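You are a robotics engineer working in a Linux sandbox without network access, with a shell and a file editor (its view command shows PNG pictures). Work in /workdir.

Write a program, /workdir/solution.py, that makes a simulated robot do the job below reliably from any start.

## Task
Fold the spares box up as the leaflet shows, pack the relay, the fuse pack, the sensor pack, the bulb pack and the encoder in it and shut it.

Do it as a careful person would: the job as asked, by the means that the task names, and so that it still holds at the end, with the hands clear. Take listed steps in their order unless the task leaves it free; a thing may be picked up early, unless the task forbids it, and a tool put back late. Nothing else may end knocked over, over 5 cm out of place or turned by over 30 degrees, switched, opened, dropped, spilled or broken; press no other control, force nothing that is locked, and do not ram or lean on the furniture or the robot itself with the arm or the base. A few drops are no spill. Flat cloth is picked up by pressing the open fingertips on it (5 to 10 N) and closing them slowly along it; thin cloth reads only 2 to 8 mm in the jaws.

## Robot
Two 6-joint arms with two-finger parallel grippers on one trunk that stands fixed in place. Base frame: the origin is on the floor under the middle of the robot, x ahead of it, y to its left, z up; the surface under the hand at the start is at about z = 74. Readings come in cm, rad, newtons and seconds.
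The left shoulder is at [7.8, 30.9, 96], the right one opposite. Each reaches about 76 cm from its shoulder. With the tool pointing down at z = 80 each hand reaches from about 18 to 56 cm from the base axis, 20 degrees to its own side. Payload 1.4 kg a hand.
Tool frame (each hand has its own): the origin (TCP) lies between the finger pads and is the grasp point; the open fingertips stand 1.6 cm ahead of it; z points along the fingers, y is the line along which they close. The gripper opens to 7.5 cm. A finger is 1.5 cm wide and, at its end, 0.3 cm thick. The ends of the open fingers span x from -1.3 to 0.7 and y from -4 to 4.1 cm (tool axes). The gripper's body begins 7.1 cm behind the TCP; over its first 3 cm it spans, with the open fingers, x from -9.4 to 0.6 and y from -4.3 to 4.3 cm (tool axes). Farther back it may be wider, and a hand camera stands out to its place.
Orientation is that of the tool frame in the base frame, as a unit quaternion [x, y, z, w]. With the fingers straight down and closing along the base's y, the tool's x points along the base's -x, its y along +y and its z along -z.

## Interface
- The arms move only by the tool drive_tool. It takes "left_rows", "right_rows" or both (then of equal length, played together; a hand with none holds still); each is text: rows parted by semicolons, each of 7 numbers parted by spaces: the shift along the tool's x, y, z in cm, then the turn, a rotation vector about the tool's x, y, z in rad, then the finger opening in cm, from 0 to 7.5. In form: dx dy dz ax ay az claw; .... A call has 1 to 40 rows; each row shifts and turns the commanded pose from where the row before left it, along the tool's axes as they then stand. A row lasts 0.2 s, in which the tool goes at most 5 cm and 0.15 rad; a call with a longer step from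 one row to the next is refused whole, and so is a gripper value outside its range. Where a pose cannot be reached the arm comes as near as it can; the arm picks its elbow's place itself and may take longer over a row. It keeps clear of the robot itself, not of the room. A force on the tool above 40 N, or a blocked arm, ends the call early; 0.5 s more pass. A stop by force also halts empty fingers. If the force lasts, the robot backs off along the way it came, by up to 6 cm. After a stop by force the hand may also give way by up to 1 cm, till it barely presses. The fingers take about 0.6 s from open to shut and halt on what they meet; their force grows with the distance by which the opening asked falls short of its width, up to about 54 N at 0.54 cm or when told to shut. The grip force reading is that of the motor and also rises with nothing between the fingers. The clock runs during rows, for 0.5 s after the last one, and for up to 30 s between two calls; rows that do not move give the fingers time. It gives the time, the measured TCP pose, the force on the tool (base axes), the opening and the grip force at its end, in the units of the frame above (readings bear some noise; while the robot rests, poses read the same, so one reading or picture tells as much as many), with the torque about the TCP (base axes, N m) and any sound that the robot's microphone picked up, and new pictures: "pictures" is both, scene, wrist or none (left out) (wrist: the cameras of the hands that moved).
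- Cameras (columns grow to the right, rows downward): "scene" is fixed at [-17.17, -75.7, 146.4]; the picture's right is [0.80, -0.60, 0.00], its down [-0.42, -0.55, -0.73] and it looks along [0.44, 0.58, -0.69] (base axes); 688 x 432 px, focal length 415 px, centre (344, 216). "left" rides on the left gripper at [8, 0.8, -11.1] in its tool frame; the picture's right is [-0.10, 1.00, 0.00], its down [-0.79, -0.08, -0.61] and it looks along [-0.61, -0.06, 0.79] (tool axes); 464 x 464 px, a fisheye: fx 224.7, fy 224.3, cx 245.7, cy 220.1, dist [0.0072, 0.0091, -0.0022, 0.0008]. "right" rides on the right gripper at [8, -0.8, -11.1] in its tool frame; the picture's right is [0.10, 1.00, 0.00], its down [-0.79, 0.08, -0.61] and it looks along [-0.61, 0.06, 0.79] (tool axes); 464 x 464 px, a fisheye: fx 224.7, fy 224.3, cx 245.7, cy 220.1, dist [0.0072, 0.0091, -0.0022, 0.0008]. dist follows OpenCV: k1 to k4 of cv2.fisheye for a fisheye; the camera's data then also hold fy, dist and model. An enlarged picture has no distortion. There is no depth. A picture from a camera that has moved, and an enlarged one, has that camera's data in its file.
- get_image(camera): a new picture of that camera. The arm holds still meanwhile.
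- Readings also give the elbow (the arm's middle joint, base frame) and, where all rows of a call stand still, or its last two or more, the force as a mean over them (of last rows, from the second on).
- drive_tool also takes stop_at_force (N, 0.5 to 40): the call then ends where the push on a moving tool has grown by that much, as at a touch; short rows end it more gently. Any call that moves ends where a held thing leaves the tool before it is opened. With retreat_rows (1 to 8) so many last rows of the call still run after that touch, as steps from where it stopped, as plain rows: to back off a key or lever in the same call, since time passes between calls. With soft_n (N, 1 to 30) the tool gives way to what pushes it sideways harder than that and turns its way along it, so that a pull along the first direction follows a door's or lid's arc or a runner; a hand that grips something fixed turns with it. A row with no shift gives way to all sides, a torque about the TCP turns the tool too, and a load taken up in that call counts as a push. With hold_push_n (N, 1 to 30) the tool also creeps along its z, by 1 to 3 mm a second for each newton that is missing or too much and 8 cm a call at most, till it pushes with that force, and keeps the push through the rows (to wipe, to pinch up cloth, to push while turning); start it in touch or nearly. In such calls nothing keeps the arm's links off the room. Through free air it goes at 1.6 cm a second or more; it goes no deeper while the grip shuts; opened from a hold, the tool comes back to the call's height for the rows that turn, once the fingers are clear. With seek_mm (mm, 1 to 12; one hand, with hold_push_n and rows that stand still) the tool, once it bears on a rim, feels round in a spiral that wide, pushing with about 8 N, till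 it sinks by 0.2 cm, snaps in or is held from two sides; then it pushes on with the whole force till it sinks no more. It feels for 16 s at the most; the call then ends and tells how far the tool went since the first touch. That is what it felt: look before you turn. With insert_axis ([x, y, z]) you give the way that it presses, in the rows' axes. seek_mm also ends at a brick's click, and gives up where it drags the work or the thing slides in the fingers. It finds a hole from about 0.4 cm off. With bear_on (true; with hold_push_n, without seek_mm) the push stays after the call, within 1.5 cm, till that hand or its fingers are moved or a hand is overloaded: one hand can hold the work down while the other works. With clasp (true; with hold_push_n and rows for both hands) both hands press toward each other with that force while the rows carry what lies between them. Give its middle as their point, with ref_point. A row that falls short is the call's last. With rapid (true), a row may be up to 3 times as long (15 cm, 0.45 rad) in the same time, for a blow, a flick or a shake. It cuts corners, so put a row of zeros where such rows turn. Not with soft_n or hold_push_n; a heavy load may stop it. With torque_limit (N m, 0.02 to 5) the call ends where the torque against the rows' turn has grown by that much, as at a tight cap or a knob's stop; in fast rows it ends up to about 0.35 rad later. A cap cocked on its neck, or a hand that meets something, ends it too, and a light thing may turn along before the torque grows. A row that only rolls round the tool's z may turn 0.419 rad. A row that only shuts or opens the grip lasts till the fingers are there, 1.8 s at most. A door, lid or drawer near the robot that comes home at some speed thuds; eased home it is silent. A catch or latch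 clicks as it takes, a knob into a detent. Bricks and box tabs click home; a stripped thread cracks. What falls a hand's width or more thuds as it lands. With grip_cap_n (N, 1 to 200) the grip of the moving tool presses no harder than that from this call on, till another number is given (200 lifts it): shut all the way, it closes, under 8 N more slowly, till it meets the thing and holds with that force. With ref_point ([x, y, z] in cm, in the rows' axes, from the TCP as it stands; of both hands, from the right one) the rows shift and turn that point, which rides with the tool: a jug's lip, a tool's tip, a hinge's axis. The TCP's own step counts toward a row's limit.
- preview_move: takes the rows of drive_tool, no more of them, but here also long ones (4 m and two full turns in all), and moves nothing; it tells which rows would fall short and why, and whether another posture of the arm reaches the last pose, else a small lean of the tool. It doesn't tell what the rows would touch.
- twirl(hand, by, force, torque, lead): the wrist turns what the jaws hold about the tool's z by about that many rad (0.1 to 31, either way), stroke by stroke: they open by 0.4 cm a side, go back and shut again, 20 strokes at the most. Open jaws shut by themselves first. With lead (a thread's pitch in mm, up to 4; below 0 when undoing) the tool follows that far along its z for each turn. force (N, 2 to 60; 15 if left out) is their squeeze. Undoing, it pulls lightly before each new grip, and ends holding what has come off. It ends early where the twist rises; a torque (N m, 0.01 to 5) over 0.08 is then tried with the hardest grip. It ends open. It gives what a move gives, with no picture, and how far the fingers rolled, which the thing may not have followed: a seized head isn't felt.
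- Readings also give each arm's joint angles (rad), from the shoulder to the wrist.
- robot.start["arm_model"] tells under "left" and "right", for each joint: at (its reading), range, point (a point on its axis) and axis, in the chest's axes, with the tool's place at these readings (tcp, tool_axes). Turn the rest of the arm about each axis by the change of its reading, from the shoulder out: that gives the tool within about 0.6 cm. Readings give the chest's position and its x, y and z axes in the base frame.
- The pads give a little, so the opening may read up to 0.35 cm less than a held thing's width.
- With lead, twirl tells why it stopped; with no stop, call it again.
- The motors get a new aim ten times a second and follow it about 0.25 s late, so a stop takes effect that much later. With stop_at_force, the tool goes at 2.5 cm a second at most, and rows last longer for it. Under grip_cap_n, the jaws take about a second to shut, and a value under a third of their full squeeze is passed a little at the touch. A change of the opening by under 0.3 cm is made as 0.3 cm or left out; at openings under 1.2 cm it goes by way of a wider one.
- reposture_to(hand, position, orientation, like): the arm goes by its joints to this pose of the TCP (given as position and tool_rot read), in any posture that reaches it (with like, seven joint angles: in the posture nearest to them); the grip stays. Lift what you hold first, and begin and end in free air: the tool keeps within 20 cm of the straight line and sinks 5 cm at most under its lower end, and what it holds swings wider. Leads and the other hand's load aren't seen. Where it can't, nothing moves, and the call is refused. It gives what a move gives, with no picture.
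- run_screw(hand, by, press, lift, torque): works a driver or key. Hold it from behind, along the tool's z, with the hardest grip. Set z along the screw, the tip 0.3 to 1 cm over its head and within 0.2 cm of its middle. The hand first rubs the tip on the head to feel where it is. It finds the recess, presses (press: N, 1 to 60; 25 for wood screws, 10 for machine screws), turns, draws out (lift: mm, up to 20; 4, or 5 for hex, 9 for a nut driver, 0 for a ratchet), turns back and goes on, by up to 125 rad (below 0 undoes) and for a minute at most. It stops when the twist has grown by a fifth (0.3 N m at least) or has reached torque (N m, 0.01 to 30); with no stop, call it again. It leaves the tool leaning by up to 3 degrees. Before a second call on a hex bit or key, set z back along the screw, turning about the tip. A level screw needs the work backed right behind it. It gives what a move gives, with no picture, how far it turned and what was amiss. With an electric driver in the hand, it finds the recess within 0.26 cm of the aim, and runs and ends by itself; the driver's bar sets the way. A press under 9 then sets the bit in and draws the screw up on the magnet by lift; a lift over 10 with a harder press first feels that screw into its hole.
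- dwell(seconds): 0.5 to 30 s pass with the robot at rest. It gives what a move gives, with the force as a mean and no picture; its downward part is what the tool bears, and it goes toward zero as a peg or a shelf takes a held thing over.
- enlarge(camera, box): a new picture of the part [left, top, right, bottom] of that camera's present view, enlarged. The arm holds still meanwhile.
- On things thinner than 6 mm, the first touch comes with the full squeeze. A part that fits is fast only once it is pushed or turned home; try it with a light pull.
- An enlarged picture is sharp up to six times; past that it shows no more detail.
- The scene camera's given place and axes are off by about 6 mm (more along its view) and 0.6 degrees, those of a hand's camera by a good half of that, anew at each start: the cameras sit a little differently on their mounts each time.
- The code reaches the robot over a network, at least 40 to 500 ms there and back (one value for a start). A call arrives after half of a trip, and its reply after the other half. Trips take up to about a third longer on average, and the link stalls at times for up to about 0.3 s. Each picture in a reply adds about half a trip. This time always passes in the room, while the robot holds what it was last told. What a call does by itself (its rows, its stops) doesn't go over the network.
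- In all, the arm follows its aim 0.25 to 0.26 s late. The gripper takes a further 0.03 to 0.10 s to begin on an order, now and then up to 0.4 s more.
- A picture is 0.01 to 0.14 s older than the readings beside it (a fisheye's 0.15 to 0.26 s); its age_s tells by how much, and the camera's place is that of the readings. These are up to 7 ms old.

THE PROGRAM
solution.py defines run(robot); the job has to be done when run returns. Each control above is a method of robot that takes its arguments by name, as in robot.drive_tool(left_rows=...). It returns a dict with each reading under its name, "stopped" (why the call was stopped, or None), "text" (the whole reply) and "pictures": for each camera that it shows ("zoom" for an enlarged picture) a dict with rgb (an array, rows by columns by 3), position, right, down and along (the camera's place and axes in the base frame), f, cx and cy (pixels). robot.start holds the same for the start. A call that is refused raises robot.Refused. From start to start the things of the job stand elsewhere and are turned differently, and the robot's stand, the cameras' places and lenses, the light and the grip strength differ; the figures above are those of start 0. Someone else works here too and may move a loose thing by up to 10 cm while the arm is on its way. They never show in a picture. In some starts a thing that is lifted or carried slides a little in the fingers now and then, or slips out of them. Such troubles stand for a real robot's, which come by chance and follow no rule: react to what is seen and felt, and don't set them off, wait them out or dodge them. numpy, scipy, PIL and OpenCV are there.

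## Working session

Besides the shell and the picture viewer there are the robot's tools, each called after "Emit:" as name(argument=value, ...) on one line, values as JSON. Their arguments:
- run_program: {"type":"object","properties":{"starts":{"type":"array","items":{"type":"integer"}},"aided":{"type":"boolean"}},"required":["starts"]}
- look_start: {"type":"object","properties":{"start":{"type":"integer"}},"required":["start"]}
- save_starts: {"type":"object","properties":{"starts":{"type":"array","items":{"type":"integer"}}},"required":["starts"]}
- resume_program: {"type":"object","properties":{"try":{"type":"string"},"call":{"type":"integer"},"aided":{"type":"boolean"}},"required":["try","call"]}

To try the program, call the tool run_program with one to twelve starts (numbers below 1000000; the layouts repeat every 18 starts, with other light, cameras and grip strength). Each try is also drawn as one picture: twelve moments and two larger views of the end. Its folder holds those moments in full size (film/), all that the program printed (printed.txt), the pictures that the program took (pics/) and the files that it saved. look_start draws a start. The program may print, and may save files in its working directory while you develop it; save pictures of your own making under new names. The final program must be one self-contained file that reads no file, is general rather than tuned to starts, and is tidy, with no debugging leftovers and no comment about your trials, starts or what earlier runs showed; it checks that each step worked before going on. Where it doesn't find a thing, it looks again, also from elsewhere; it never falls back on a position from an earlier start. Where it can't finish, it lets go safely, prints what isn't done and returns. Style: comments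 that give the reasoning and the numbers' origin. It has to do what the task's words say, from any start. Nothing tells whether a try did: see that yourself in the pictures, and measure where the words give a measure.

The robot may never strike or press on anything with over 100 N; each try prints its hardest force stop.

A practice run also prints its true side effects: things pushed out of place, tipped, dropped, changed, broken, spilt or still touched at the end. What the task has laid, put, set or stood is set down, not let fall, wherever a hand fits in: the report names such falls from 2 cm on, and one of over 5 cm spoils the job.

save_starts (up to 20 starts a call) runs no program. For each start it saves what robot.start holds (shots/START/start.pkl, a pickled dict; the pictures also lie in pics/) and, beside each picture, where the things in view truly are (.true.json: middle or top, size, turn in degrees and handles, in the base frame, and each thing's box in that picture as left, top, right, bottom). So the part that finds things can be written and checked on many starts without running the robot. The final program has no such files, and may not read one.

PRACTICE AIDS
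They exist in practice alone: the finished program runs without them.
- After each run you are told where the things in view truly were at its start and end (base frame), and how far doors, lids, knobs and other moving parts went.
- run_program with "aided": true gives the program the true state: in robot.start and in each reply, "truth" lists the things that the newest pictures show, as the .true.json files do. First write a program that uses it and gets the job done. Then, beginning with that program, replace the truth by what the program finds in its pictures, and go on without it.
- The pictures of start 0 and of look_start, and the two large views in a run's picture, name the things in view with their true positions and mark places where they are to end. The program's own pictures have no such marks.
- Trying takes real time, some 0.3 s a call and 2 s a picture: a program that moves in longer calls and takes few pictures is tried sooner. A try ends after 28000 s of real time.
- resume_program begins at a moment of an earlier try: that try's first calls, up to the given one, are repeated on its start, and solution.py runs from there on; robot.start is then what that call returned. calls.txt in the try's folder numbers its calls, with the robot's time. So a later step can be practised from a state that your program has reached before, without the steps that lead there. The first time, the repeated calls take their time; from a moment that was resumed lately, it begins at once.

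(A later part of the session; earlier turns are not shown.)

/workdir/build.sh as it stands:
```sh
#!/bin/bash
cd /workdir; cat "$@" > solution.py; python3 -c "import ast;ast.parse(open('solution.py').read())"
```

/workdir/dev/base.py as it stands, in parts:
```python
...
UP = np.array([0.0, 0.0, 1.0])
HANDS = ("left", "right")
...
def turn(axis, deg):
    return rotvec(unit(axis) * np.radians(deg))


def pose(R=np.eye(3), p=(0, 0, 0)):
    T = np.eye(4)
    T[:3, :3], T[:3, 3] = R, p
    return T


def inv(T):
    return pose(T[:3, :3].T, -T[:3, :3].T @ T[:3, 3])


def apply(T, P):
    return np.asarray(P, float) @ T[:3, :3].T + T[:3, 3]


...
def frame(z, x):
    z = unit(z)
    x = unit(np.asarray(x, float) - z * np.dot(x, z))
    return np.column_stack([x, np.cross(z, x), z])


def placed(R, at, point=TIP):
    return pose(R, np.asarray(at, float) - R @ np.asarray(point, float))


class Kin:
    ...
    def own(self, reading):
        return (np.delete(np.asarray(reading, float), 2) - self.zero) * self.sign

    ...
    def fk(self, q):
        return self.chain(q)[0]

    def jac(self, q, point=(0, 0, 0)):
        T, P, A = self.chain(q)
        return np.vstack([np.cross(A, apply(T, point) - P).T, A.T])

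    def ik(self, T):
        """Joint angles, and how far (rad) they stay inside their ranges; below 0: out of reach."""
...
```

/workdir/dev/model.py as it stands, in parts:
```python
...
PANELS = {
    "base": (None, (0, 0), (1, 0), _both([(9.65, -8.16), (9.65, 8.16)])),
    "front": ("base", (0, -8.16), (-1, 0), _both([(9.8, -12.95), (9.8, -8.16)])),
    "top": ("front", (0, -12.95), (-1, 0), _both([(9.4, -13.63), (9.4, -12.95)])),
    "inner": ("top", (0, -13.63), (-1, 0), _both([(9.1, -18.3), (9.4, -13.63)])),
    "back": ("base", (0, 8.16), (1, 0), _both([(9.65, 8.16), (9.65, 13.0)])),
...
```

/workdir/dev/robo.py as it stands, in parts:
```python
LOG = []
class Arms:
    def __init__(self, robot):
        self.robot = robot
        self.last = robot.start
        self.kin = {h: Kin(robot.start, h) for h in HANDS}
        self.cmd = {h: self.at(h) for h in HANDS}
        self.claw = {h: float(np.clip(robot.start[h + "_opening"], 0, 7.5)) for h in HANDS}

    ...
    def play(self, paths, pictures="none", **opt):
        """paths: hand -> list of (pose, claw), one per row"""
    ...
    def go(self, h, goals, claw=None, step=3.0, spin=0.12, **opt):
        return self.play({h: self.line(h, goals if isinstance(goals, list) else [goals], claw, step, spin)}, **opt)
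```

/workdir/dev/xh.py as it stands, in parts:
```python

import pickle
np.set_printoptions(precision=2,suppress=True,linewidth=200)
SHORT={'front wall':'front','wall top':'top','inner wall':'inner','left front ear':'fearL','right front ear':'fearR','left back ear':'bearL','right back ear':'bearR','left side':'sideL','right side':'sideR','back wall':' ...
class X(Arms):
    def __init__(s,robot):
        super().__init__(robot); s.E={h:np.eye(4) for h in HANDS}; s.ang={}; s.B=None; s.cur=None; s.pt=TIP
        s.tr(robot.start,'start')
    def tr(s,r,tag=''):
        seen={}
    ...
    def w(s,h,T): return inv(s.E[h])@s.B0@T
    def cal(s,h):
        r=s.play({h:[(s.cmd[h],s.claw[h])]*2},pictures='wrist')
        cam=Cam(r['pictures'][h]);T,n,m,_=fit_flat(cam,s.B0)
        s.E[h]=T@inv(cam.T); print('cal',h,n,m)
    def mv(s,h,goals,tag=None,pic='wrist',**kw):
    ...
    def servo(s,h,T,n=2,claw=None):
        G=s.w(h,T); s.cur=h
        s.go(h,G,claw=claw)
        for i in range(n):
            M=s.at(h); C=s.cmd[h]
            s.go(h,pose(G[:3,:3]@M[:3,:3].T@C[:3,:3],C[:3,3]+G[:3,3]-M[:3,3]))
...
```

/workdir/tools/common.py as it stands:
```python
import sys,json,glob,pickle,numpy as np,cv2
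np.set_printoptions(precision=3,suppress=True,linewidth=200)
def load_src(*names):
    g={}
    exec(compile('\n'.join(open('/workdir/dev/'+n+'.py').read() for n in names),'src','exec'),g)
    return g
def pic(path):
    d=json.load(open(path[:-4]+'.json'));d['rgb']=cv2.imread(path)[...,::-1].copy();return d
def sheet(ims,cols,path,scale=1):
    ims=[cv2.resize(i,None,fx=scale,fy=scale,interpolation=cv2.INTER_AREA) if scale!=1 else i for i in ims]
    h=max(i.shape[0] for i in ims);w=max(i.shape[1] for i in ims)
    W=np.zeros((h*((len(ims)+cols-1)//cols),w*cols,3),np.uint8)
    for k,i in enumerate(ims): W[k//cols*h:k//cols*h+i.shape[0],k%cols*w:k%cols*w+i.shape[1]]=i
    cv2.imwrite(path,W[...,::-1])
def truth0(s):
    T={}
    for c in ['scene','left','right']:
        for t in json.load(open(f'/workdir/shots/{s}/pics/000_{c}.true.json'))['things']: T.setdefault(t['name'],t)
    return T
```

View /workdir/pics/leaf.png

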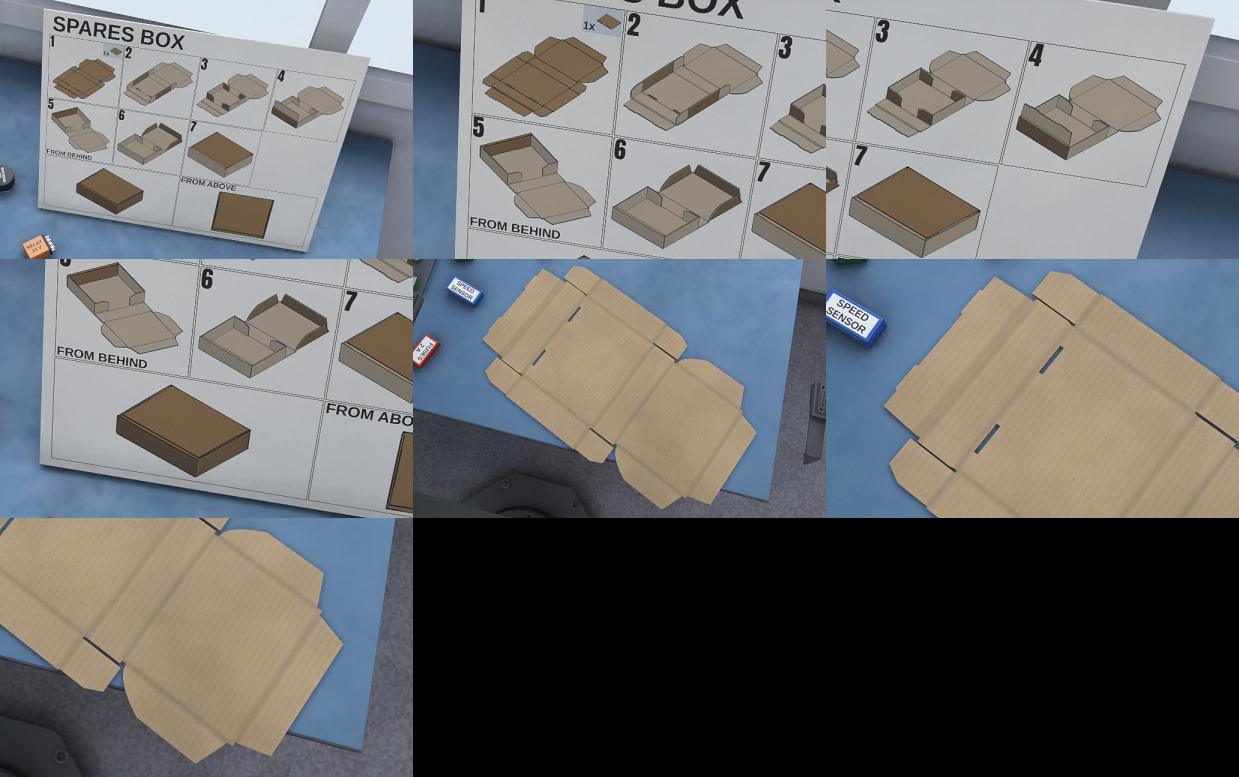

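View /workdir/runs/011_start6/film.png

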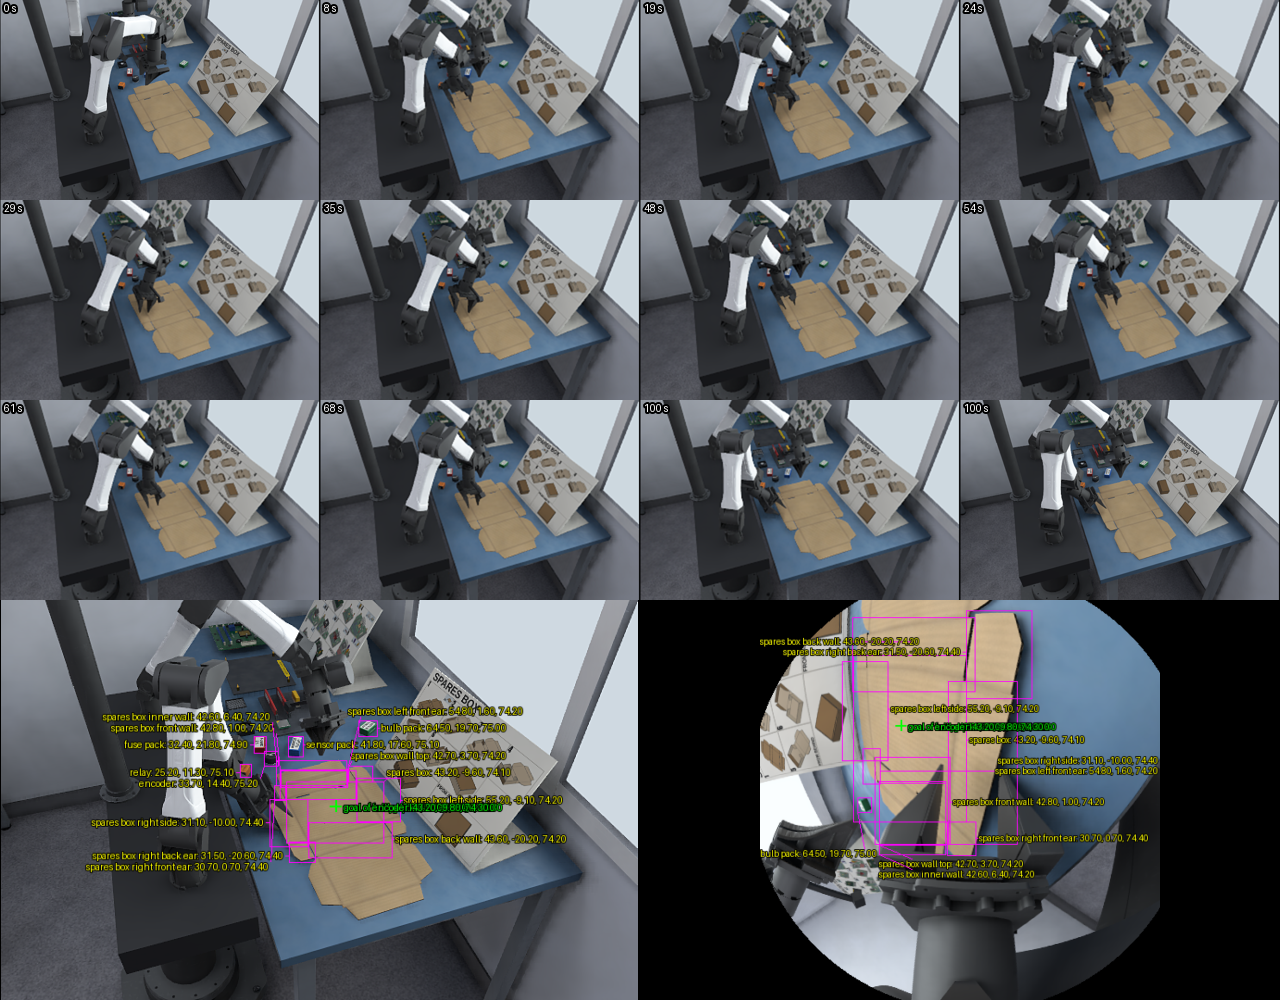

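```bash
cd /workdir && cat tools/fric.py; ls runs/*/log.pkl; cat > tools/stiff.py <<'EOF'
import sys;sys.path.insert(0,'/workdir/tools')
from common import *
g=load_src('base');globals().update(g)
st=pickle.load(open('shots/6/start.pkl','rb'))
kin={h:Kin(st,h) for h in HANDS}
D=[];Tq=[]
for f in sorted(glob.glob('runs/*start6/log.pkl')):
    L=pickle.load(open(f,'rb'))
    for cmd,r in L:
        if r['stopped']: continue
        for h in HANDS:
            q=kin[h].own(r[h+'_joint angles']);qc,m=kin[h].ik(cmd[h])
            M=pose(Rotation.from_quat(r[h+'_tool_rot']).as_matrix(),r[h+'_position'])
            qm,_=kin[h].ik(M)
            if m<0: continue
            J=kin[h].jac(q);J[:3]/=100
            tau=-J.T@np.r_[r[h+'_force'],r[h+'_wrist_torque']]
            D.append(qc-qm);Tq.append(tau)
D=np.array(D);Tq=np.array(Tq)
print(len(D))
for j in range(6):
    k=(D[:,j]@Tq[:,j])/(D[:,j]@D[:,j]);A=np.c_[D[:,j],np.ones(len(D))];c=np.linalg.lstsq(A,Tq[:,j],rcond=None)[0]
    print(j,'k',k,c,'resid',np.std(Tq[:,j]-A@c),'tau sd',Tq[:,j].std(),'pcts',np.percentile(Tq[:,j],[1,10,25,50,75,90,99]))
EOF
python3 tools/stiff.py
```

```text
from common import *
globals().update(load_src('base'))
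X=[];Y=[];X2=[];Y2=[]
for run,s in (('004_start6',6),('004_start17',17)):
    L=pickle.load(open(f'runs/{run}/log.pkl','rb'));st=pickle.load(open(f'shots/{s}/start.pkl','rb'))
    for h in HANDS:
        k=Kin(st,h);X=[];Y=[];X2=[];Y2=[]
        for i,(cmd,r) in enumerate(L):
            if h+'_mean force' not in r: continue
            qc=k.ik(cmd[h])[0];q=k.own(r[h+'_joint angles'])
            J=k.jac(q);J[:3]/=100
            M=np.linalg.inv(J.T)*(q-qc)
            X.append(M[:3]);Y.append(r[h+'_mean force']);X2.append(M[3:]);Y2.append(r[h+'_wrist_torque'])
        for a,b in ((X,Y),(X2,Y2)):
            a=np.vstack(a);b=np.concatenate(b);c=np.linalg.lstsq(a,b)[0];print(s,h,c,np.std(b),np.std(b-a@c))
runs/004_start17/log.pkl
runs/004_start6/log.pkl
runs/008_start6/log.pkl
runs/009_start6/log.pkl
runs/010_start6/log.pkl
runs/011_start6/log.pkl
424
0 k 1.272357490759556 [ 1.087 -0.091] resid 0.4374930506068984 tau sd 0.44073661326839597 pcts [-1.25  -0.606 -0.253 -0.054  0.104  0.322  0.924]
1 k 8.587225651490046 [6.489 0.712] resid 2.296313555530571 tau sd 2.3793405000807 pcts [-1.749 -0.577 -0.19   0.027  0.515  4.773  8.415]
2 k 1.950454882021516 [1.943 0.093] resid 1.465915816494056 tau sd 1.4744664331941022 pcts [-3.159 -1.722 -0.715  0.022  0.789  2.132  3.503]
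3 k 2.1318205080144317 [ 1.362 -0.267] resid 0.90847700102365 tau sd 0.9146227462370464 pcts [-2.438 -1.641 -0.835 -0.057  0.17   0.774  1.526]
4 k 4.618373049400002 [4.482 0.027] resid 0.2659555444326181 tau sd 0.3178944255984945 pcts [-0.631 -0.2   -0.099  0.025  0.144  0.299  1.068]
5 k -0.002535610497799274 [-0.02  -0.006] resid 0.16968388659477834 tau sd 0.16968818014332776 pcts [-0.467 -0.228 -0.066 -0.001  0.076  0.211  0.403]
```

```bash
cd /workdir && cat > tools/stiff.py <<'EOF'
import sys;sys.path.insert(0,'/workdir/tools')
from common import *
g=load_src('base');globals().update(g)
st=pickle.load(open('shots/6/start.pkl','rb'))
kin={h:Kin(st,h) for h in HANDS}
np.set_printoptions(precision=2)
for f in ['runs/008_start6/log.pkl','runs/011_start6/log.pkl']:
    L=pickle.load(open(f,'rb'))
    for cmd,r in L[:22]:
        if r['stopped']: continue
        for h in ['right']:
            q=kin[h].own(r[h+'_joint angles']);qc,m=kin[h].ik(cmd[h])
            M=pose(Rotation.from_quat(r[h+'_tool_rot']).as_matrix(),r[h+'_position'])
            qm,_=kin[h].ik(M)
            J=kin[h].jac(q);J[:3]/=100
            tau=-J.T@np.r_[r[h+'_force'],r[h+'_wrist_torque']]
            print('%5.1f'%r['time_s'],'dq',np.degrees(qc-q),'qm-q',np.degrees(qm-q),'tau',tau,'F',r[h+'_force'])
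print(r['text'])
EOF
python3 tools/stiff.py
```

```text
  3.5 dq [ 0.04  0.02 -0.05  0.04 -0.14 -0.02] qm-q [-0.02 -0.05  0.05 -0.05 -0.04 -0.07] tau [-0.16  0.04  0.02 -0.03 -0.1  -0.02] F [-0.3, 0.4, 0.2]
  4.5 dq [ 0.04  0.02 -0.05  0.04 -0.14 -0.02] qm-q [-0.02 -0.05  0.05 -0.05 -0.04 -0.07] tau [ 0.25 -0.09 -0.    0.07  0.11  0.02] F [0.6, -0.5, -0.3]
  8.7 dq [ 0.33 -0.61  0.28 -0.05 -0.58 -0.23] qm-q [ 0.01  0.07 -0.02 -0.03 -0.   -0.03] tau [ 0.11  0.1   1.    0.67 -0.02  0.09] F [2.9, 2.0, -1.1]
  9.6 dq [ 0.33 -0.61  0.28 -0.05 -0.58 -0.23] qm-q [-0.    0.06  0.   -0.04  0.   -0.04] tau [-0.04  0.14  1.04  0.7  -0.1   0.03] F [2.3, 2.4, -1.0]
 11.1 dq [ 0.33 -0.61  0.28 -0.05 -0.58 -0.23] qm-q [ 0.02  0.05  0.01 -0.03 -0.   -0.02] tau [-0.3   0.27  1.27  0.83 -0.21  0.04] F [1.9, 3.2, -0.8]
 13.4 dq [ 0.33 -0.61  0.28 -0.05 -0.58 -0.23] qm-q [ 0.03  0.04  0.02 -0.03 -0.01 -0.01] tau [-0.22  0.23  1.05  0.63 -0.15  0.09] F [1.8, 2.5, -0.4]
 14.7 dq [-0.14  0.78 -0.6   0.36  0.11 -0.4 ] qm-q [ 0.07  0.08 -0.01 -0.05 -0.11 -0.02] tau [ 0.07 -0.83 -2.76 -1.69 -0.09 -0.29] F [-5.8, -4.6, 1.2]
 15.5 dq [-0.26  0.61 -0.55 -0.37  0.16 -0.63] qm-q [-0.   -0.02  0.04 -0.05  0.01 -0.03] tau [-0.04 -0.38 -1.43 -1.   -0.06 -0.23] F [-3.3, -1.9, 1.5]
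 16.2 dq [-0.4   0.44 -0.3  -0.56  0.31 -0.83] qm-q [ 0.11  0.07 -0.03 -0.02 -0.1   0.11] tau [-0.24 -0.28 -1.18 -0.84 -0.16 -0.19] F [-3.2, -1.1, 1.4]
 17.4 dq [-0.39  0.82  0.05 -1.01  0.31 -0.82] qm-q [-0.03  0.11 -0.15  0.14  0.04 -0.02] tau [ 0.1   0.19 -0.64 -0.6   0.11 -0.11] F [-1.7, -1.5, 2.4]
 19.5 dq [-0.58  1.15 -0.76 -2.91 -0.86 -0.95] qm-q [-0.09 -0.12  0.2  -0.16  0.09 -0.1 ] tau [-0.69 -0.53 -2.74 -2.01 -0.41 -0.47] F [-8.0, -2.2, 3.7]
 20.7 dq [-0.35  0.27 -0.63 -0.84 -0.86 -0.55] qm-q [-0.1   0.    0.12 -0.16  0.02 -0.08] tau [-0.16 -0.24 -0.74 -0.54 -0.22 -0.17] F [-2.0, -0.4, 0.7]
 21.9 dq [-0.24 -0.71 -0.52  0.21 -0.86 -0.39] qm-q [ 0.   -0.01 -0.02 -0.08 -0.07 -0.01] tau [ 0.1  -0.64 -0.07  0.28 -0.15 -0.05] F [0.7, 0.4, -2.8]
 23.1 dq [-0.19 -0.76 -0.51  0.18 -0.74 -0.28] qm-q [ 0.04  0.08 -0.08  0.07  0.02  0.01] tau [-0.19 -1.31 -1.07 -0.14 -0.33 -0.03] F [-1.4, -0.3, -3.9]
 24.7 dq [ 0.25 -0.69  0.51 -0.53 -0.68  0.56] qm-q [ 0.02  0.11 -0.03  0.06 -0.02  0.06] tau [0.06 0.45 2.21 1.49 0.03 0.33] F [5.3, 3.4, -2.5]
 25.9 dq [ 0.36 -0.82  0.36 -0.05 -0.45  0.4 ] qm-q [-0.   -0.01 -0.02  0.08  0.05 -0.07] tau [ 0.07  0.04  1.42  0.95 -0.02  0.32] F [4.5, 2.3, -2.6]
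 26.6 dq [-0.25  0.5  -0.45  0.02 -0.23 -0.43] qm-q [-0.07  0.09 -0.03  0.13 -0.02 -0.09] tau [-0.34 -0.22 -1.05 -0.71 -0.21 -0.14] F [-3.3, -0.8, 1.5]
 27.4 dq [-0.14  0.52 -0.7  -0.1  -0.44 -0.53] qm-q [-0.01  0.05 -0.14  0.14 -0.1   0.07] tau [-0.01 -0.12 -0.83 -0.56 -0.01 -0.15] F [-2.2, -1.2, 1.4]
 28.6 dq [-0.14  0.95 -0.33 -0.79 -0.33 -0.37] qm-q [-0.02 -0.    0.04 -0.03  0.04 -0.03] tau [ 0.21  0.4  -0.99 -0.85  0.15 -0.11] F [-2.7, -2.7, 4.6]
 30.7 dq [-1.14  1.35 -0.69 -5.1  -3.17 -1.72] qm-q [-0.03  0.01  0.07 -0.06  0.04  0.05] tau [-1.08  0.77 -1.62 -1.64 -0.57 -0.45] F [-8.2, -0.5, 8.3]
 31.9 dq [-0.62  0.2  -0.85 -3.62 -2.65 -1.2 ] qm-q [-0.03  0.07  0.04 -0.13 -0.05  0.06] tau [-0.6  -0.39 -1.65 -1.13 -0.46 -0.24] F [-5.1, -0.8, 2.2]
 33.1 dq [-0.57 -0.87 -1.04 -2.36 -2.65 -1.21] qm-q [ 0.04  0.02 -0.01 -0.02 -0.05  0.08] tau [-0.49 -1.47 -1.75 -0.64 -0.68 -0.29] F [-3.7, -0.2, -3.6]
  3.6 dq [ 0.04  0.02 -0.05  0.04 -0.14 -0.02] qm-q [-0.02 -0.05  0.05 -0.05 -0.04 -0.07] tau [-0.17  0.07  0.07 -0.   -0.11 -0.02] F [-0.2, 0.5, 0.3]
  4.5 dq [ 0.04  0.02 -0.05  0.04 -0.14 -0.02] qm-q [-0.02 -0.05  0.05 -0.05 -0.04 -0.07] tau [0.07 0.05 0.2  0.14 0.04 0.01] F [0.7, 0.2, 0.2]
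  8.0 dq [ 0.24 -0.5   0.1  -0.21 -0.27 -0.61] qm-q [-0.02  0.01  0.04 -0.13 -0.06  0.1 ] tau [0.06 0.36 1.94 1.31 0.   0.2 ] F [4.9, 3.5, -1.1]
  8.9 dq [ 0.24 -0.5   0.1  -0.21 -0.27 -0.61] qm-q [-0.05  0.08 -0.04  0.    0.06  0.08] tau [-0.14  0.59  1.84  1.1  -0.07  0.1 ] F [3.5, 3.5, 0.1]
 10.0 dq [-0.24  1.08 -1.03 -0.45  0.23 -0.1 ] qm-q [-0.09 -0.02  0.01 -0.13  0.04 -0.06] tau [-0.03  0.22 -0.83 -0.88  0.12 -0.1 ] F [-2.5, -1.8, 3.0]
 10.7 dq [-0.15  0.93 -0.11 -0.36  0.23 -0.13] qm-q [ 0.05 -0.1   0.12 -0.11 -0.06  0.03] tau [-0.3  -0.18 -1.51 -1.16 -0.12 -0.23] F [-4.3, -1.9, 2.5]
 11.5 dq [-0.24  0.99 -0.48 -0.3   0.17 -0.3 ] qm-q [ 0.02  0.06 -0.14  0.01 -0.07 -0.01] tau [-0.02 -0.09 -0.53 -0.4   0.03 -0.08] F [-1.3, -0.8, 0.8]
 13.0 dq [-0.28  4.28  0.09 -3.93  0.29 -0.34] qm-q [-0.06 -0.06  0.05 -0.07  0.05  0.07] tau [-0.41  4.05  0.07 -1.91  0.14 -0.25] F [-6.0, -2.9, 19.1]
 14.2 dq [-0.09  3.51  1.5  -4.85  0.89 -0.38] qm-q [ 0.09  0.03  0.01 -0.06 -0.05 -0.02] tau [-0.39  4.76  2.02 -0.73  0.37 -0.  ] F [-1.9, 0.0, 18.1]
 15.6 dq [-1.02  3.8   0.88 -4.15  2.52 -1.29] qm-q [-0.01  0.07 -0.12  0.05 -0.03  0.05] tau [-1.06  4.03  0.32 -1.54  0.31 -0.36] F [-7.1, -1.1, 16.6]
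 16.9 dq [-0.87  4.14  0.9  -4.37  2.3  -1.13] qm-q [ 0.   -0.02  0.09 -0.16  0.01  0.09] tau [-0.92  4.21  0.49 -1.66  0.24 -0.35] F [-6.1, -1.1, 16.3]
 17.9 dq [-0.87  4.26  1.07 -5.63  1.32 -1.13] qm-q [-0.04  0.03  0.06 -0.01  0.07  0.  ] tau [-0.94  4.96  1.08 -1.66  0.13 -0.33] F [-5.4, -0.5, 18.5]
 18.9 dq [-0.3  -1.01  0.17  0.02  0.93 -0.69] qm-q [-0.04  0.1   0.03 -0.01  0.02  0.07] tau [-0.22 -0.5   0.56  0.88 -0.13 -0.03] F [1.2, 2.3, -3.6]
 20.1 dq [ 0.31 -0.65  0.21 -0.31 -0.56  0.5 ] qm-q [ 0.01 -0.1   0.07 -0.11 -0.05 -0.04] tau [0.13 0.59 2.02 1.26 0.09 0.3 ] F [4.9, 2.9, -1.0]
 20.9 dq [ 0.28  0.85  0.15 -0.08 -0.56  0.47] qm-q [-0.03  0.11 -0.03 -0.04  0.13 -0.01] tau [ 0.06  0.78  0.24 -0.24  0.11  0.05] F [-0.2, -0.6, 3.3]
 21.6 dq [ 0.19  0.41  0.07  0.04 -0.37  0.27] qm-q [ 0.01 -0.06 -0.06 -0.09 -0.   -0.03] tau [ 0.32  0.68  0.22 -0.18  0.22  0.11] F [0.6, -1.2, 2.8]
 23.2 dq [ 0.09  4.1   0.36 -3.82 -0.37  0.11] qm-q [ 0.    0.02  0.03 -0.14 -0.01 -0.09] tau [ 0.1   3.78  0.14 -1.88  0.16 -0.11] F [-3.9, -3.6, 18.2]
 24.4 dq [-0.07  3.57  1.37 -4.5   0.53 -0.27] qm-q [-0.05 -0.    0.09 -0.04  0.06 -0.06] tau [-0.36  4.69  2.46 -0.6   0.08  0.11] F [-0.2, 1.1, 17.7]
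 25.8 dq [-1.    3.6   1.02 -4.01  2.49 -1.31] qm-q [ 0.03 -0.04  0.14 -0.05 -0.03 -0.02] tau [-1.28  4.41  1.84 -0.6   0.24 -0.2 ] F [-4.0, 2.1, 15.2]
 27.7 dq [-0.85  3.95  0.94 -4.31  2.28 -1.4 ] qm-q [ 0.03 -0.03  0.04  0.03  0.04  0.  ] tau [-0.98  4.    0.47 -1.61  0.12 -0.32] F [-5.8, -0.7, 15.3]
 29.4 dq [-0.59  3.76  0.97 -3.98  1.96 -1.19] qm-q [-0.04  0.05 -0.01 -0.12  0.07 -0.03] tau [-0.12  3.39 -0.19 -2.2   0.1  -0.37] F [-4.3, -2.7, 14.4]
 31.5 dq [-0.87  4.16  1.48 -7.88  1.56 -1.42] qm-q [-0.03 -0.01  0.07 -0.08  0.04 -0.01] tau [-0.14  0.67  0.56 -0.   -0.17  0.01] F [0.6, 1.1, 1.9]Traceback (most recent call last):
  File "/workdir/tools/stiff.py", line 18, in <module>
    print(r['text'])
          ~^^^^^^^^
KeyError: 'text'
```

```bash
cd /workdir && cat > dev/xk.py <<'EOF'

KJ=np.array([80,80,80,10,10,10.])
def loaded(A,h,T,force,point,torque=(0,0,0)):
    """commanded pose (reading frame) that makes the tool at T push with force (world) at tool point"""
    k=A.kin[h];q,m=k.ik(T)
    if m<0: print('unreach',h,np.degrees(q),m)
    J=k.jac(q,point);J[:3]/=100
    return k.fk(q+J.T@np.r_[force,torque]/KJ)
def dq(A,h):
    k=A.kin[h];return np.degrees(k.ik(A.cmd[h])[0]-A.q(h))
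def crease(name,at):
    """local frame in box frame: X outward, Z up, origin mid card"""
    _,p,a,_=PANELS[name];a=np.array([*a,0.]);o=np.cross(a,UP)
    P=np.array([*p,0.])+np.abs(a)*at
    return pose(np.column_stack([o,np.cross(UP,o),UP]),P)
class Fold:
    def __init__(s,A,h,name,at,L,sgn,lean=0):
        s.A,s.h,s.name,s.L,s.sgn=A,h,name,L,sgn; s.F=crease(name,at); s.lean=lean
    def pt(s,op,side): return np.array([0,side*s.sgn*op/2,1.6])
    def T(s,tilt,op,x,z,side=-1):
        R=turn([0,1,0],-tilt)@turn([1,0,0],s.lean)@frame([0,0,-1],[0,s.sgn,0])
        return s.F@placed(R,[x,0,z],s.pt(op,side))
    def ld(s,T,N,op,side=-1):
        return loaded(s.A,s.h,s.A.w(s.h,T),-N*UP,s.pt(op,side))
    def say(s,r,tag):
        A=s.A;A.cur=None;A.tr(r,tag)
        M=inv(A.B@s.F)@A.E[s.h]@A.at(s.h);op=r[s.h+'_opening']
        print('     in',apply(M,s.pt(op,-1)),'out',apply(M,s.pt(op,1)),'tilt %.1f op %.2f'%(np.degrees(np.arctan2(M[0,2],-M[2,2])),op),'dq',dq(A,s.h).round(1),'F',r[s.h+'_force'])
    def lift(s,th0,tops,N=20,cap=13,gap=.6,op0=7.5):
        A,h,L=s.A,s.h,s.L;A.B0=A.B.copy()
        ex=L*np.cos(np.radians(th0));d=op0-ex-gap
        A.mv(h,s.T(-2,op0,-d,3+L*np.sin(np.radians(th0))),claw=op0,grip_cap_n=200)
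        A.servo(h,s.T(-2,op0,-d,1),1)
        off=A.cmd[h][:3,3]-A.w(h,s.T(-2,op0,-d,1))[:3,3]
        C=s.ld(s.T(-2.3,op0,-d,-.4),N,op0,-.3)
        s.say(A.go(h,C,step=.7),'down')
        op=op0-gap-.3
        A.play({h:[(s.ld(s.T(-2.3,o,-d,-.4),N,o,-.6),o) for o in np.linspace(op0,op,4)[1:]]})
        p=L*np.sin(np.radians(th0))-.15;A.claw[h]=0;th=th0
        for top in tops:
            rows=[]
            for t in np.linspace(th,top,int((top-th)/3)+2)[1:]:
                E=np.array([L*np.cos(np.radians(t))+d,L*np.sin(np.radians(t))-.15]);n=np.linalg.norm(E)
                tau=np.degrees(np.arctan2(E[1],E[0])-np.arcsin(p/n));o=np.sqrt(n*n-p*p)
                rows.append((s.ld(s.T(tau,o,-d,-.4),N,o),0))
            th=top
            s.say(A.play({h:rows},grip_cap_n=cap,pictures='wrist'),'lift%d'%top)
        o=A.last[h+'_opening']
        A.play({h:[(s.ld(s.T(tau,k,-d,-.4),N,k),k) for k in np.linspace(o,7.5,4)[1:]]},grip_cap_n=200)
        r=A.mv(h,[s.T(tau,7.5,-d,1.5),s.T(0,7.5,-d+.5,7)])
        A.tr(A.robot.get_image(camera=h),'  released')
        return A.ang[s.name]
    def bend(s,top):
        A,h=s.A,s.h;A.B0=A.B.copy();th0=A.ang[s.name]
        x0=s.L*np.cos(np.radians(th0))/2
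        A.mv(h,s.T(0,0,x0,7),claw=7.5,grip_cap_n=200)
        A.servo(h,s.T(0,0,x0,1),1)
        s.say(A.play({h:[(A.w(h,s.T(0,0,x0*t,1.0)),7.5*t) for t in np.linspace(1,0,8)]+[(A.w(h,s.T(0,0,0,1.0)),0)]*2},pictures='wrist'),'gripped')
        at=lambda a,r=1.0,op=0:s.T(a-90,op,r*np.cos(np.radians(a)),r*np.sin(np.radians(a)))
        s.say(A.play({h:[(s.ld(at(a),5,0),0) for a in np.arange(90,top+1,5)]},pictures='wrist'),'bent%d'%top)
        A.play({h:[(A.w(h,at(top,1.0,o)),o) for o in np.linspace(0,6,6)]})
        A.mv(h,[at(top,6,6),s.T(0,0,0,9)])
        A.tr(A.robot.get_image(camera=h),'  released')
EOF
cat > dev/e6.py <<'EOF'

def run(robot):
    A=X(robot);A.B0=A.B.copy();h='right'
    f=Fold(A,h,'sideR',2,4.83,1)
    A.mv(h,f.T(-6,7.5,-2,7),claw=7.5);A.cal(h)
    th=0
    for i in range(5):
        th=f.lift(th,[19] if th<4 else [th+20,th+40] if th<20 else [th+25,min(th+55,100)])
        if th>55: break
    if th>45:
        for top in (90,110,130,145): f.bend(top)
    A.tr(robot.dwell(seconds=20));A.tr(robot.get_image(camera='right'),'later')
    pickle.dump(LOG,open('log.pkl','wb'))
EOF
./build.sh dev/base.py dev/robo.py dev/model.py dev/flat.py dev/xh.py dev/xk.py dev/e6.py && python3 -c "
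exec(open('solution.py').read())
print(crease('sideR',2));print(crease('front',2));f=Fold(None,'right','sideR',2,4.83,1);print(f.T(10,7.5,-2,0))"
```

```text
[[-1.    0.    0.    9.65]
 [ 0.   -1.    0.    2.  ]
 [ 0.    0.    1.    0.  ]
 [ 0.    0.    0.    1.  ]]
[[ 0.   -1.    0.    2.  ]
 [ 1.    0.    0.   -8.16]
 [-0.    0.    1.    0.  ]
 [ 0.    0.    0.    1.  ]]
[[ 0.   -0.98 -0.17  8.23]
 [-1.    0.    0.    2.  ]
 [ 0.    0.17 -0.98  2.23]
 [ 0.    0.    0.    1.  ]]
```

```bash
cd /workdir && sed -i 's/o=np.cross(a,UP)/o=np.cross(UP,a)/' dev/xk.py && ./build.sh dev/base.py dev/robo.py dev/model.py dev/flat.py dev/xh.py dev/xk.py dev/e6.py && python3 -c "
exec(open('solution.py').read())
f=Fold(None,'right','sideR',2,4.83,1);print(f.T(10,7.5,-2,0))"
```

```text
[[ 0.    0.98  0.17 11.07]
 [ 1.    0.    0.    2.  ]
 [ 0.    0.17 -0.98  2.23]
 [ 0.    0.    0.    1.  ]]
```

Emit:
run_program(starts=[6], aided=true)

```text
start 6: the program ran to its end; ended at 91 s after 53 calls; force stops 0; side effects: none; picture: runs/012_start6/film.png
truly, at the start (base frame, cm): spares box middle [41.3, -9.2, 74.1], turned -175.0 degrees; relay middle [25.2, 11.3, 75.1], turned -124.0 degrees; spares box inside top [41.4, -9.4, 74.3], turned -175.0 degrees; fuse pack middle [32.4, 21.8, 74.9], turned -107.0 degrees; sensor pack middle [41.8, 17.6, 75.1], turned -118.0 degrees; bulb pack middle [64.5, 19.7, 75.0], turned 35.0 degrees; encoder middle [33.7, 14.4, 75.2], turned -2.0 degrees; spares box right side middle [29.3, -10.2, 74.1], turned to 0.0 degrees (shut 90.0, open 0.0); processor fan middle [30.1, 31.0, 74.7], turned -90.0 degrees; processor middle [41.1, 28.2, 76.0], turned -90.0 degrees; spares box right back ear middle [30.2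, -20.7, 74.1], turned to 0.0 degrees (shut 90.0, open 0.0); spares box right front ear middle [28.4, 0.5, 74.1], turned to -0.0 degrees (shut 90.0, open 0.0); spares box back wall middle [42.2, -19.7, 74.1], turned to -0.0 degrees (shut 90.0, open 0.0); red memory module middle [40.4, 39.2, 76.4], turned -90.0 degrees; coin cell middle [47.1, 28.2, 76.0], turned -90.0 degrees; spares box front wall middle [40.4, 1.3, 74.1], turned to -0.0 degrees (shut 90.0, open 0.0)
truly, at the end (base frame, cm): spares box middle [43.6, -8.8, 74.1], turned -177.0 degrees; relay middle [25.2, 11.3, 75.1], turned -124.0 degrees; spares box inside top [43.6, -9.0, 74.3], turned -177.0 degrees; fuse pack middle [32.4, 21.8, 74.9], turned -107.0 degrees; sensor pack middle [41.8, 17.6, 75.1], turned -118.0 degrees; bulb pack middle [64.5, 19.7, 75.0], turned 35.0 degrees; encoder middle [33.7, 14.4, 75.2], turned -2.0 degrees; spares box right side middle [31.8, -9.5, 75.3], turned to 29.4 degrees (shut 90.0, open 0.0); spares box right back ear middle [32.4, -20.0, 75.3], turned to 0.1 degrees (shut 90.0, open 0.0); spares box right front ear middle [31.2, 1.2, 75.3], turned to -0.0 degrees (shut 90.0, open 0.0); spares box back wall middle [44.1, -19.4, 74.1], turned to -0.0 degrees (shut 90.0, open 0.0); spares box front wall middle [43.0, 1.7, 74.2], turned to 0.3 degrees (shut 90.0, open 0.0); spares box right lid wing middle [33.7, -30.4, 74.2], turned to 0.1 degrees (shut 90.0, open 0.0); processor fan middle [30.1, 31.0, 74.7], turned -90.0 degrees; spares box wall top middle [42.8, 4.5, 74.2], turned to -0.0 degrees (shut 90.0, open 0.0); processor middle [41.1, 28.2, 76.0], turned -90.0 degrees
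truly, parts that move: spares box right side turns from 90 (shut) to 0 (open) degrees: 0 at the start, 0 to 63.5 on the way, 29.4 at the end; spares box right back ear turns from 90 (shut) to 0 (open) degrees: 0 at the start, 0 to 0.1 on the way, 0.1 at the end; spares box right front ear turns from 90 (shut) to 0 (open) degrees: -0 at the start, -0 to -0 on the way, -0 at the end; spares box back wall turns from 90 (shut) to 0 (open) degrees: -0 at the start, -0 to 0.2 on the way, -0 at the end; spares box front wall turns from 90 (shut) to 0 (open) degrees: -0 at the start, -0 to 0.4 on the way, 0.3 at the end; spares box right lid wing turns from 90 (shut) to 0 (open) degrees: 0 at the start, 0 to 0.1 on the way, 0.1 at the end; spares box wall top turns from 90 (shut) to 0 (open) degrees: -0 at the start, -0 to -0 on the way, -0 at the end; spares box inner wall turns from 90 (shut) to 0 (open) degrees: 0 at the start, 0 to 0 on the way, -0 at the end
deR': 4.0} 
20 down {'b': (41.3, -9.2, -175), 'sideR': 4.0} 
     in [-1.55  0.21  0.01] out [ 5.9   0.17 -0.14] tilt -1.2 op 7.46 dq [-0.1  5.2  2.1 -2.5  4.9  0.2] F [-3.3, -1.3, 23.3]
24 lift24 {'b': (41.1, -9.2, -175), 'sideR': 23.9} 
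     in [-1.45  0.4  -0.08] out [4.62 0.37 1.5 ] tilt 14.6 op 6.27 dq [-0.6  4.9  1.8 -6.1  4.3 -1.7] F [-2.1, 0.1, 21.1]
26 lift44 {'b': (41.5, -9.1, -175), 'sideR': 19.8} 
     in [-0.27  0.49 -0.08] out [3.96 0.45 2.35] tilt 29.9 op 4.88 dq [ -0.4   4.2   1.  -12.1   1.   -2.5] F [-3.8, 0.4, 15.9]
0   released {'b': (41.5, -9.1, -175), 'sideR': 14.0} 
34 down {'b': (41.5, -9.1, -175), 'sideR': 14.0} 
     in [-1.57  0.08 -0.01] out [ 5.89  0.09 -0.15] tilt -1.1 op 7.46 dq [-0.2  5.3  2.2 -2.5  4.6  0.1] F [-1.8, -0.7, 25.0]
38 lift34 {'b': (41.5, -9.1, -175), 'sideR': 35.9} 
     in [-1.37  0.25 -0.08] out [4.48 0.24 1.33] tilt 13.6 op 6.01 dq [-0.6  5.4  1.1 -4.7  4.1 -1.6] F [-4.0, -1.1, 20.8]
40 lift54 {'b': (42.3, -9.0, -176), 'sideR': 42.6} 
     in [ 0.33  0.36 -0.1 ] out [4.2  0.42 2.04] tilt 28.8 op 4.42 dq [ -0.4   4.6   0.7 -11.1   0.5  -2.3] F [-5.6, -1.2, 16.1]
0   released {'b': (42.4, -9.0, -176), 'sideR': 19.5} 
48 down {'b': (42.4, -9.0, -176), 'sideR': 19.5} 
     in [-1.6   0.14 -0.02] out [ 5.82  0.15 -0.13] tilt -0.8 op 7.42 dq [-0.1  5.4  2.2 -2.6  4.5  0.2] F [-4.0, -3.6, 21.7]
51 lift39 {'b': (42.3, -9.0, -176), 'sideR': 41.6} 
     in [-1.3   0.23 -0.11] out [4.23 0.22 1.28] tilt 14.1 op 5.71 dq [-0.3  5.3  1.4 -5.2  3.4 -1.3] F [-5.7, -1.3, 20.7]
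53 lift59 {'b': (42.8, -8.9, -176), 'sideR': 51.0} 
     in [ 0.23  0.26 -0.14] out [3.93 0.25 1.88] tilt 28.6 op 4.22 dq [ -0.6   4.5   0.5 -11.    0.2  -2.2] F [-8.9, -2.7, 19.2]
0   released {'b': (43.0, -8.9, -176), 'sideR': 21.5} 
61 down {'b': (43.0, -8.9, -176), 'sideR': 21.5} 
     in [-1.6   0.22 -0.05] out [ 5.86  0.17 -0.15] tilt -0.8 op 7.46 dq [-0.   5.6  1.9 -2.3  4.4 -0. ] F [-4.8, -3.5, 23.6]
64 lift46 {'b': (43.0, -8.9, -176), 'sideR': 46.6} 
     in [-0.96  0.26 -0.15] out [4.05 0.24 1.43] tilt 17.5 op 5.25 dq [-0.3  5.2  1.2 -6.5  2.6 -1.6] F [-5.8, -2.4, 20.4]
67 lift76 {'b': (43.5, -8.8, -177), 'sideR': 63.5} 
     in [ 0.16  0.55 -0.25] out [3.38 0.58 2.31] tilt 38.4 op 4.12 dq [ -0.6   4.7  -0.6 -15.   -0.9  -2.8] F [-10.9, -3.9, 18.8]
0   released {'b': (43.6, -8.8, -177), 'sideR': 29.4} 
91  {'b': (43.6, -8.8, -177), 'sideR': 29.4} r tip[12.02  2.4   6.78] F[ 3.  2. -1.] op7.49
0 later {'b': (43.6, -8.8, -177), 'sideR': 29.4}
```

```bash
cd /workdir && tail -5 runs/012_start6/calls.txt && head -12 runs/012_start6/printed.txt && cat >> dev/xk.py <<'EOF'
    def grab(s,top,lean=35,ret=True):
        """take the flap by its faces with the hand leaning outward, bend to top"""
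        A,h=s.A,s.h;A.B0=A.B.copy();th0=A.ang[s.name]
        a0=max(90-lean,min(th0,125))
        at=lambda a,r=1.5,op=0,sh=0:s.T(a-90,op,r*np.cos(np.radians(a))+sh*np.sin(np.radians(a)),r*np.sin(np.radians(a))-sh*np.cos(np.radians(a)),1)
        sh=s.L*np.sin(np.radians(a0-th0))+.9
        r0=max(1.2,(0.5+sh*np.cos(np.radians(a0)))/np.sin(np.radians(a0)))
        op=min(7.5,sh+1.5)
        A.mv(h,at(a0,7,op,sh),claw=op,grip_cap_n=200)
        A.servo(h,at(a0,r0,op,sh),1)
        s.say(A.play({h:[(A.w(h,at(a0,r0,op*t,sh*t)),op*t) for t in np.linspace(1,0,8)]+[(A.w(h,at(a0,r0)),0)]*2},pictures='wrist'),'gripped r0 %.1f'%r0)
        s.say(A.play({h:[(s.ld(at(a,r0),4,0),0) for a in np.linspace(a0,top,int((top-a0)/5)+2)]},pictures='wrist'),'bent%d'%top)
        A.play({h:[(A.w(h,at(top,r0,o,o)),o) for o in np.linspace(0,6,6)]})
        A.mv(h,[at(top,6,6,6),s.T(0,0,0,9)])
        A.tr(A.robot.get_image(camera=h),'  released')
EOF
cat > dev/e6.py <<'EOF'

def run(robot):
    A=X(robot);h='right';A.tr(robot.get_image(camera=h));A.B0=A.B.copy()
    f=Fold(A,h,'sideR',2,4.83,1)
    A.mv(h,f.T(-6,7.5,-2,7),claw=7.5);A.cal(h)
    # plain closing
    d=2.6
    A.servo(h,f.T(-2,7.5,-d,1),1)
    f.say(A.go(h,f.ld(f.T(-1,7.5,-d,-.4),25,7.5),step=.7),'down')
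    for ops in ([7,6.5,6],[5.5,5,4.5],[4,3.5,3]):
        f.say(A.play({h:[(f.ld(f.T(-1,o,-d,-.4),25,o),o) for o in ops]},grip_cap_n=15,pictures='wrist'),'close')
    A.play({h:[(f.ld(f.T(-1,o,-d,-.4),25,o),o) for o in (5,7.5)]},grip_cap_n=200)
    A.mv(h,f.T(0,7.5,-d,8),'up')
    for top in (90,110,130,145): f.grab(top)
    A.tr(robot.dwell(seconds=20));A.tr(robot.get_image(camera='right'),'later')
    pickle.dump(LOG,open('log.pkl','wb'))
EOF
./build.sh dev/base.py dev/robo.py dev/model.py dev/flat.py dev/xh.py dev/xk.py dev/e6.py
```

```text
49 68.2 s drive_tool
50 70.5 s drive_tool
51 70.6 s get_image
52 91.2 s dwell
53 91.2 s get_image
0 start {'b': (41.3, -9.2, -175)} 
cal right 150 0.08643880505283642
9 down {'b': (41.3, -9.2, -175)} 
     in [-1.44  0.13  0.02] out [ 6.05  0.1  -0.09] tilt -0.8 op 7.49 dq [-0.   5.2  2.2 -2.8  4.4  0. ] F [-3.5, -1.1, 23.9]
12 lift19 {'b': (41.3, -9.2, -175), 'sideR': 20.5} 
     in [-1.23  0.24 -0.07] out [4.71 0.22 1.36] tilt 13.6 op 6.11 dq [-0.6  5.   1.6 -5.2  4.2 -1.7] F [-4.7, -0.2, 21.3]
0   released {'b': (41.3, -9.2, -175), 'sideR': 4.0} 
20 down {'b': (41.3, -9.2, -175), 'sideR': 4.0} 
     in [-1.55  0.21  0.01] out [ 5.9   0.17 -0.14] tilt -1.2 op 7.46 dq [-0.1  5.2  2.1 -2.5  4.9  0.2] F [-3.3, -1.3, 23.3]
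24 lift24 {'b': (41.1, -9.2, -175), 'sideR': 23.9} 
     in [-1.45  0.4  -0.08] out [4.62 0.37 1.5 ] tilt 14.6 op 6.27 dq [-0.6  4.9  1.8 -6.1  4.3 -1.7] F [-2.1, 0.1, 21.1]
26 lift44 {'b': (41.5, -9.1, -175), 'sideR': 19.8} 
```

```bash
cd /workdir && python3 - <<'EOF'
s=open('dev/robo.py').read()
s=s.replace("""        self.kin = {h: Kin(robot.start, h) for h in HANDS}
        self.cmd = {h: self.at(h) for h in HANDS}
""","""        import pickle
        st = robot.start if 'arm_model' in robot.start else pickle.load(open('/workdir/shots/6/start.pkl','rb'))
        self.kin = {h: Kin(st, h) for h in HANDS}
        self.cmd = {h: self.at(h) for h in HANDS}
        if robot.start['time_s']>0:
            print(list(robot.start))
            for h in HANDS: robot.reposture_to(hand=h,position=robot.start[h+'_position'],orientation=robot.start[h+'_tool_rot'])
""")
open('dev/robo.py','w').write(s)
EOF
./build.sh dev/base.py dev/robo.py dev/model.py dev/flat.py dev/xh.py dev/xk.py dev/e6.py
```

```text
(no output)
```

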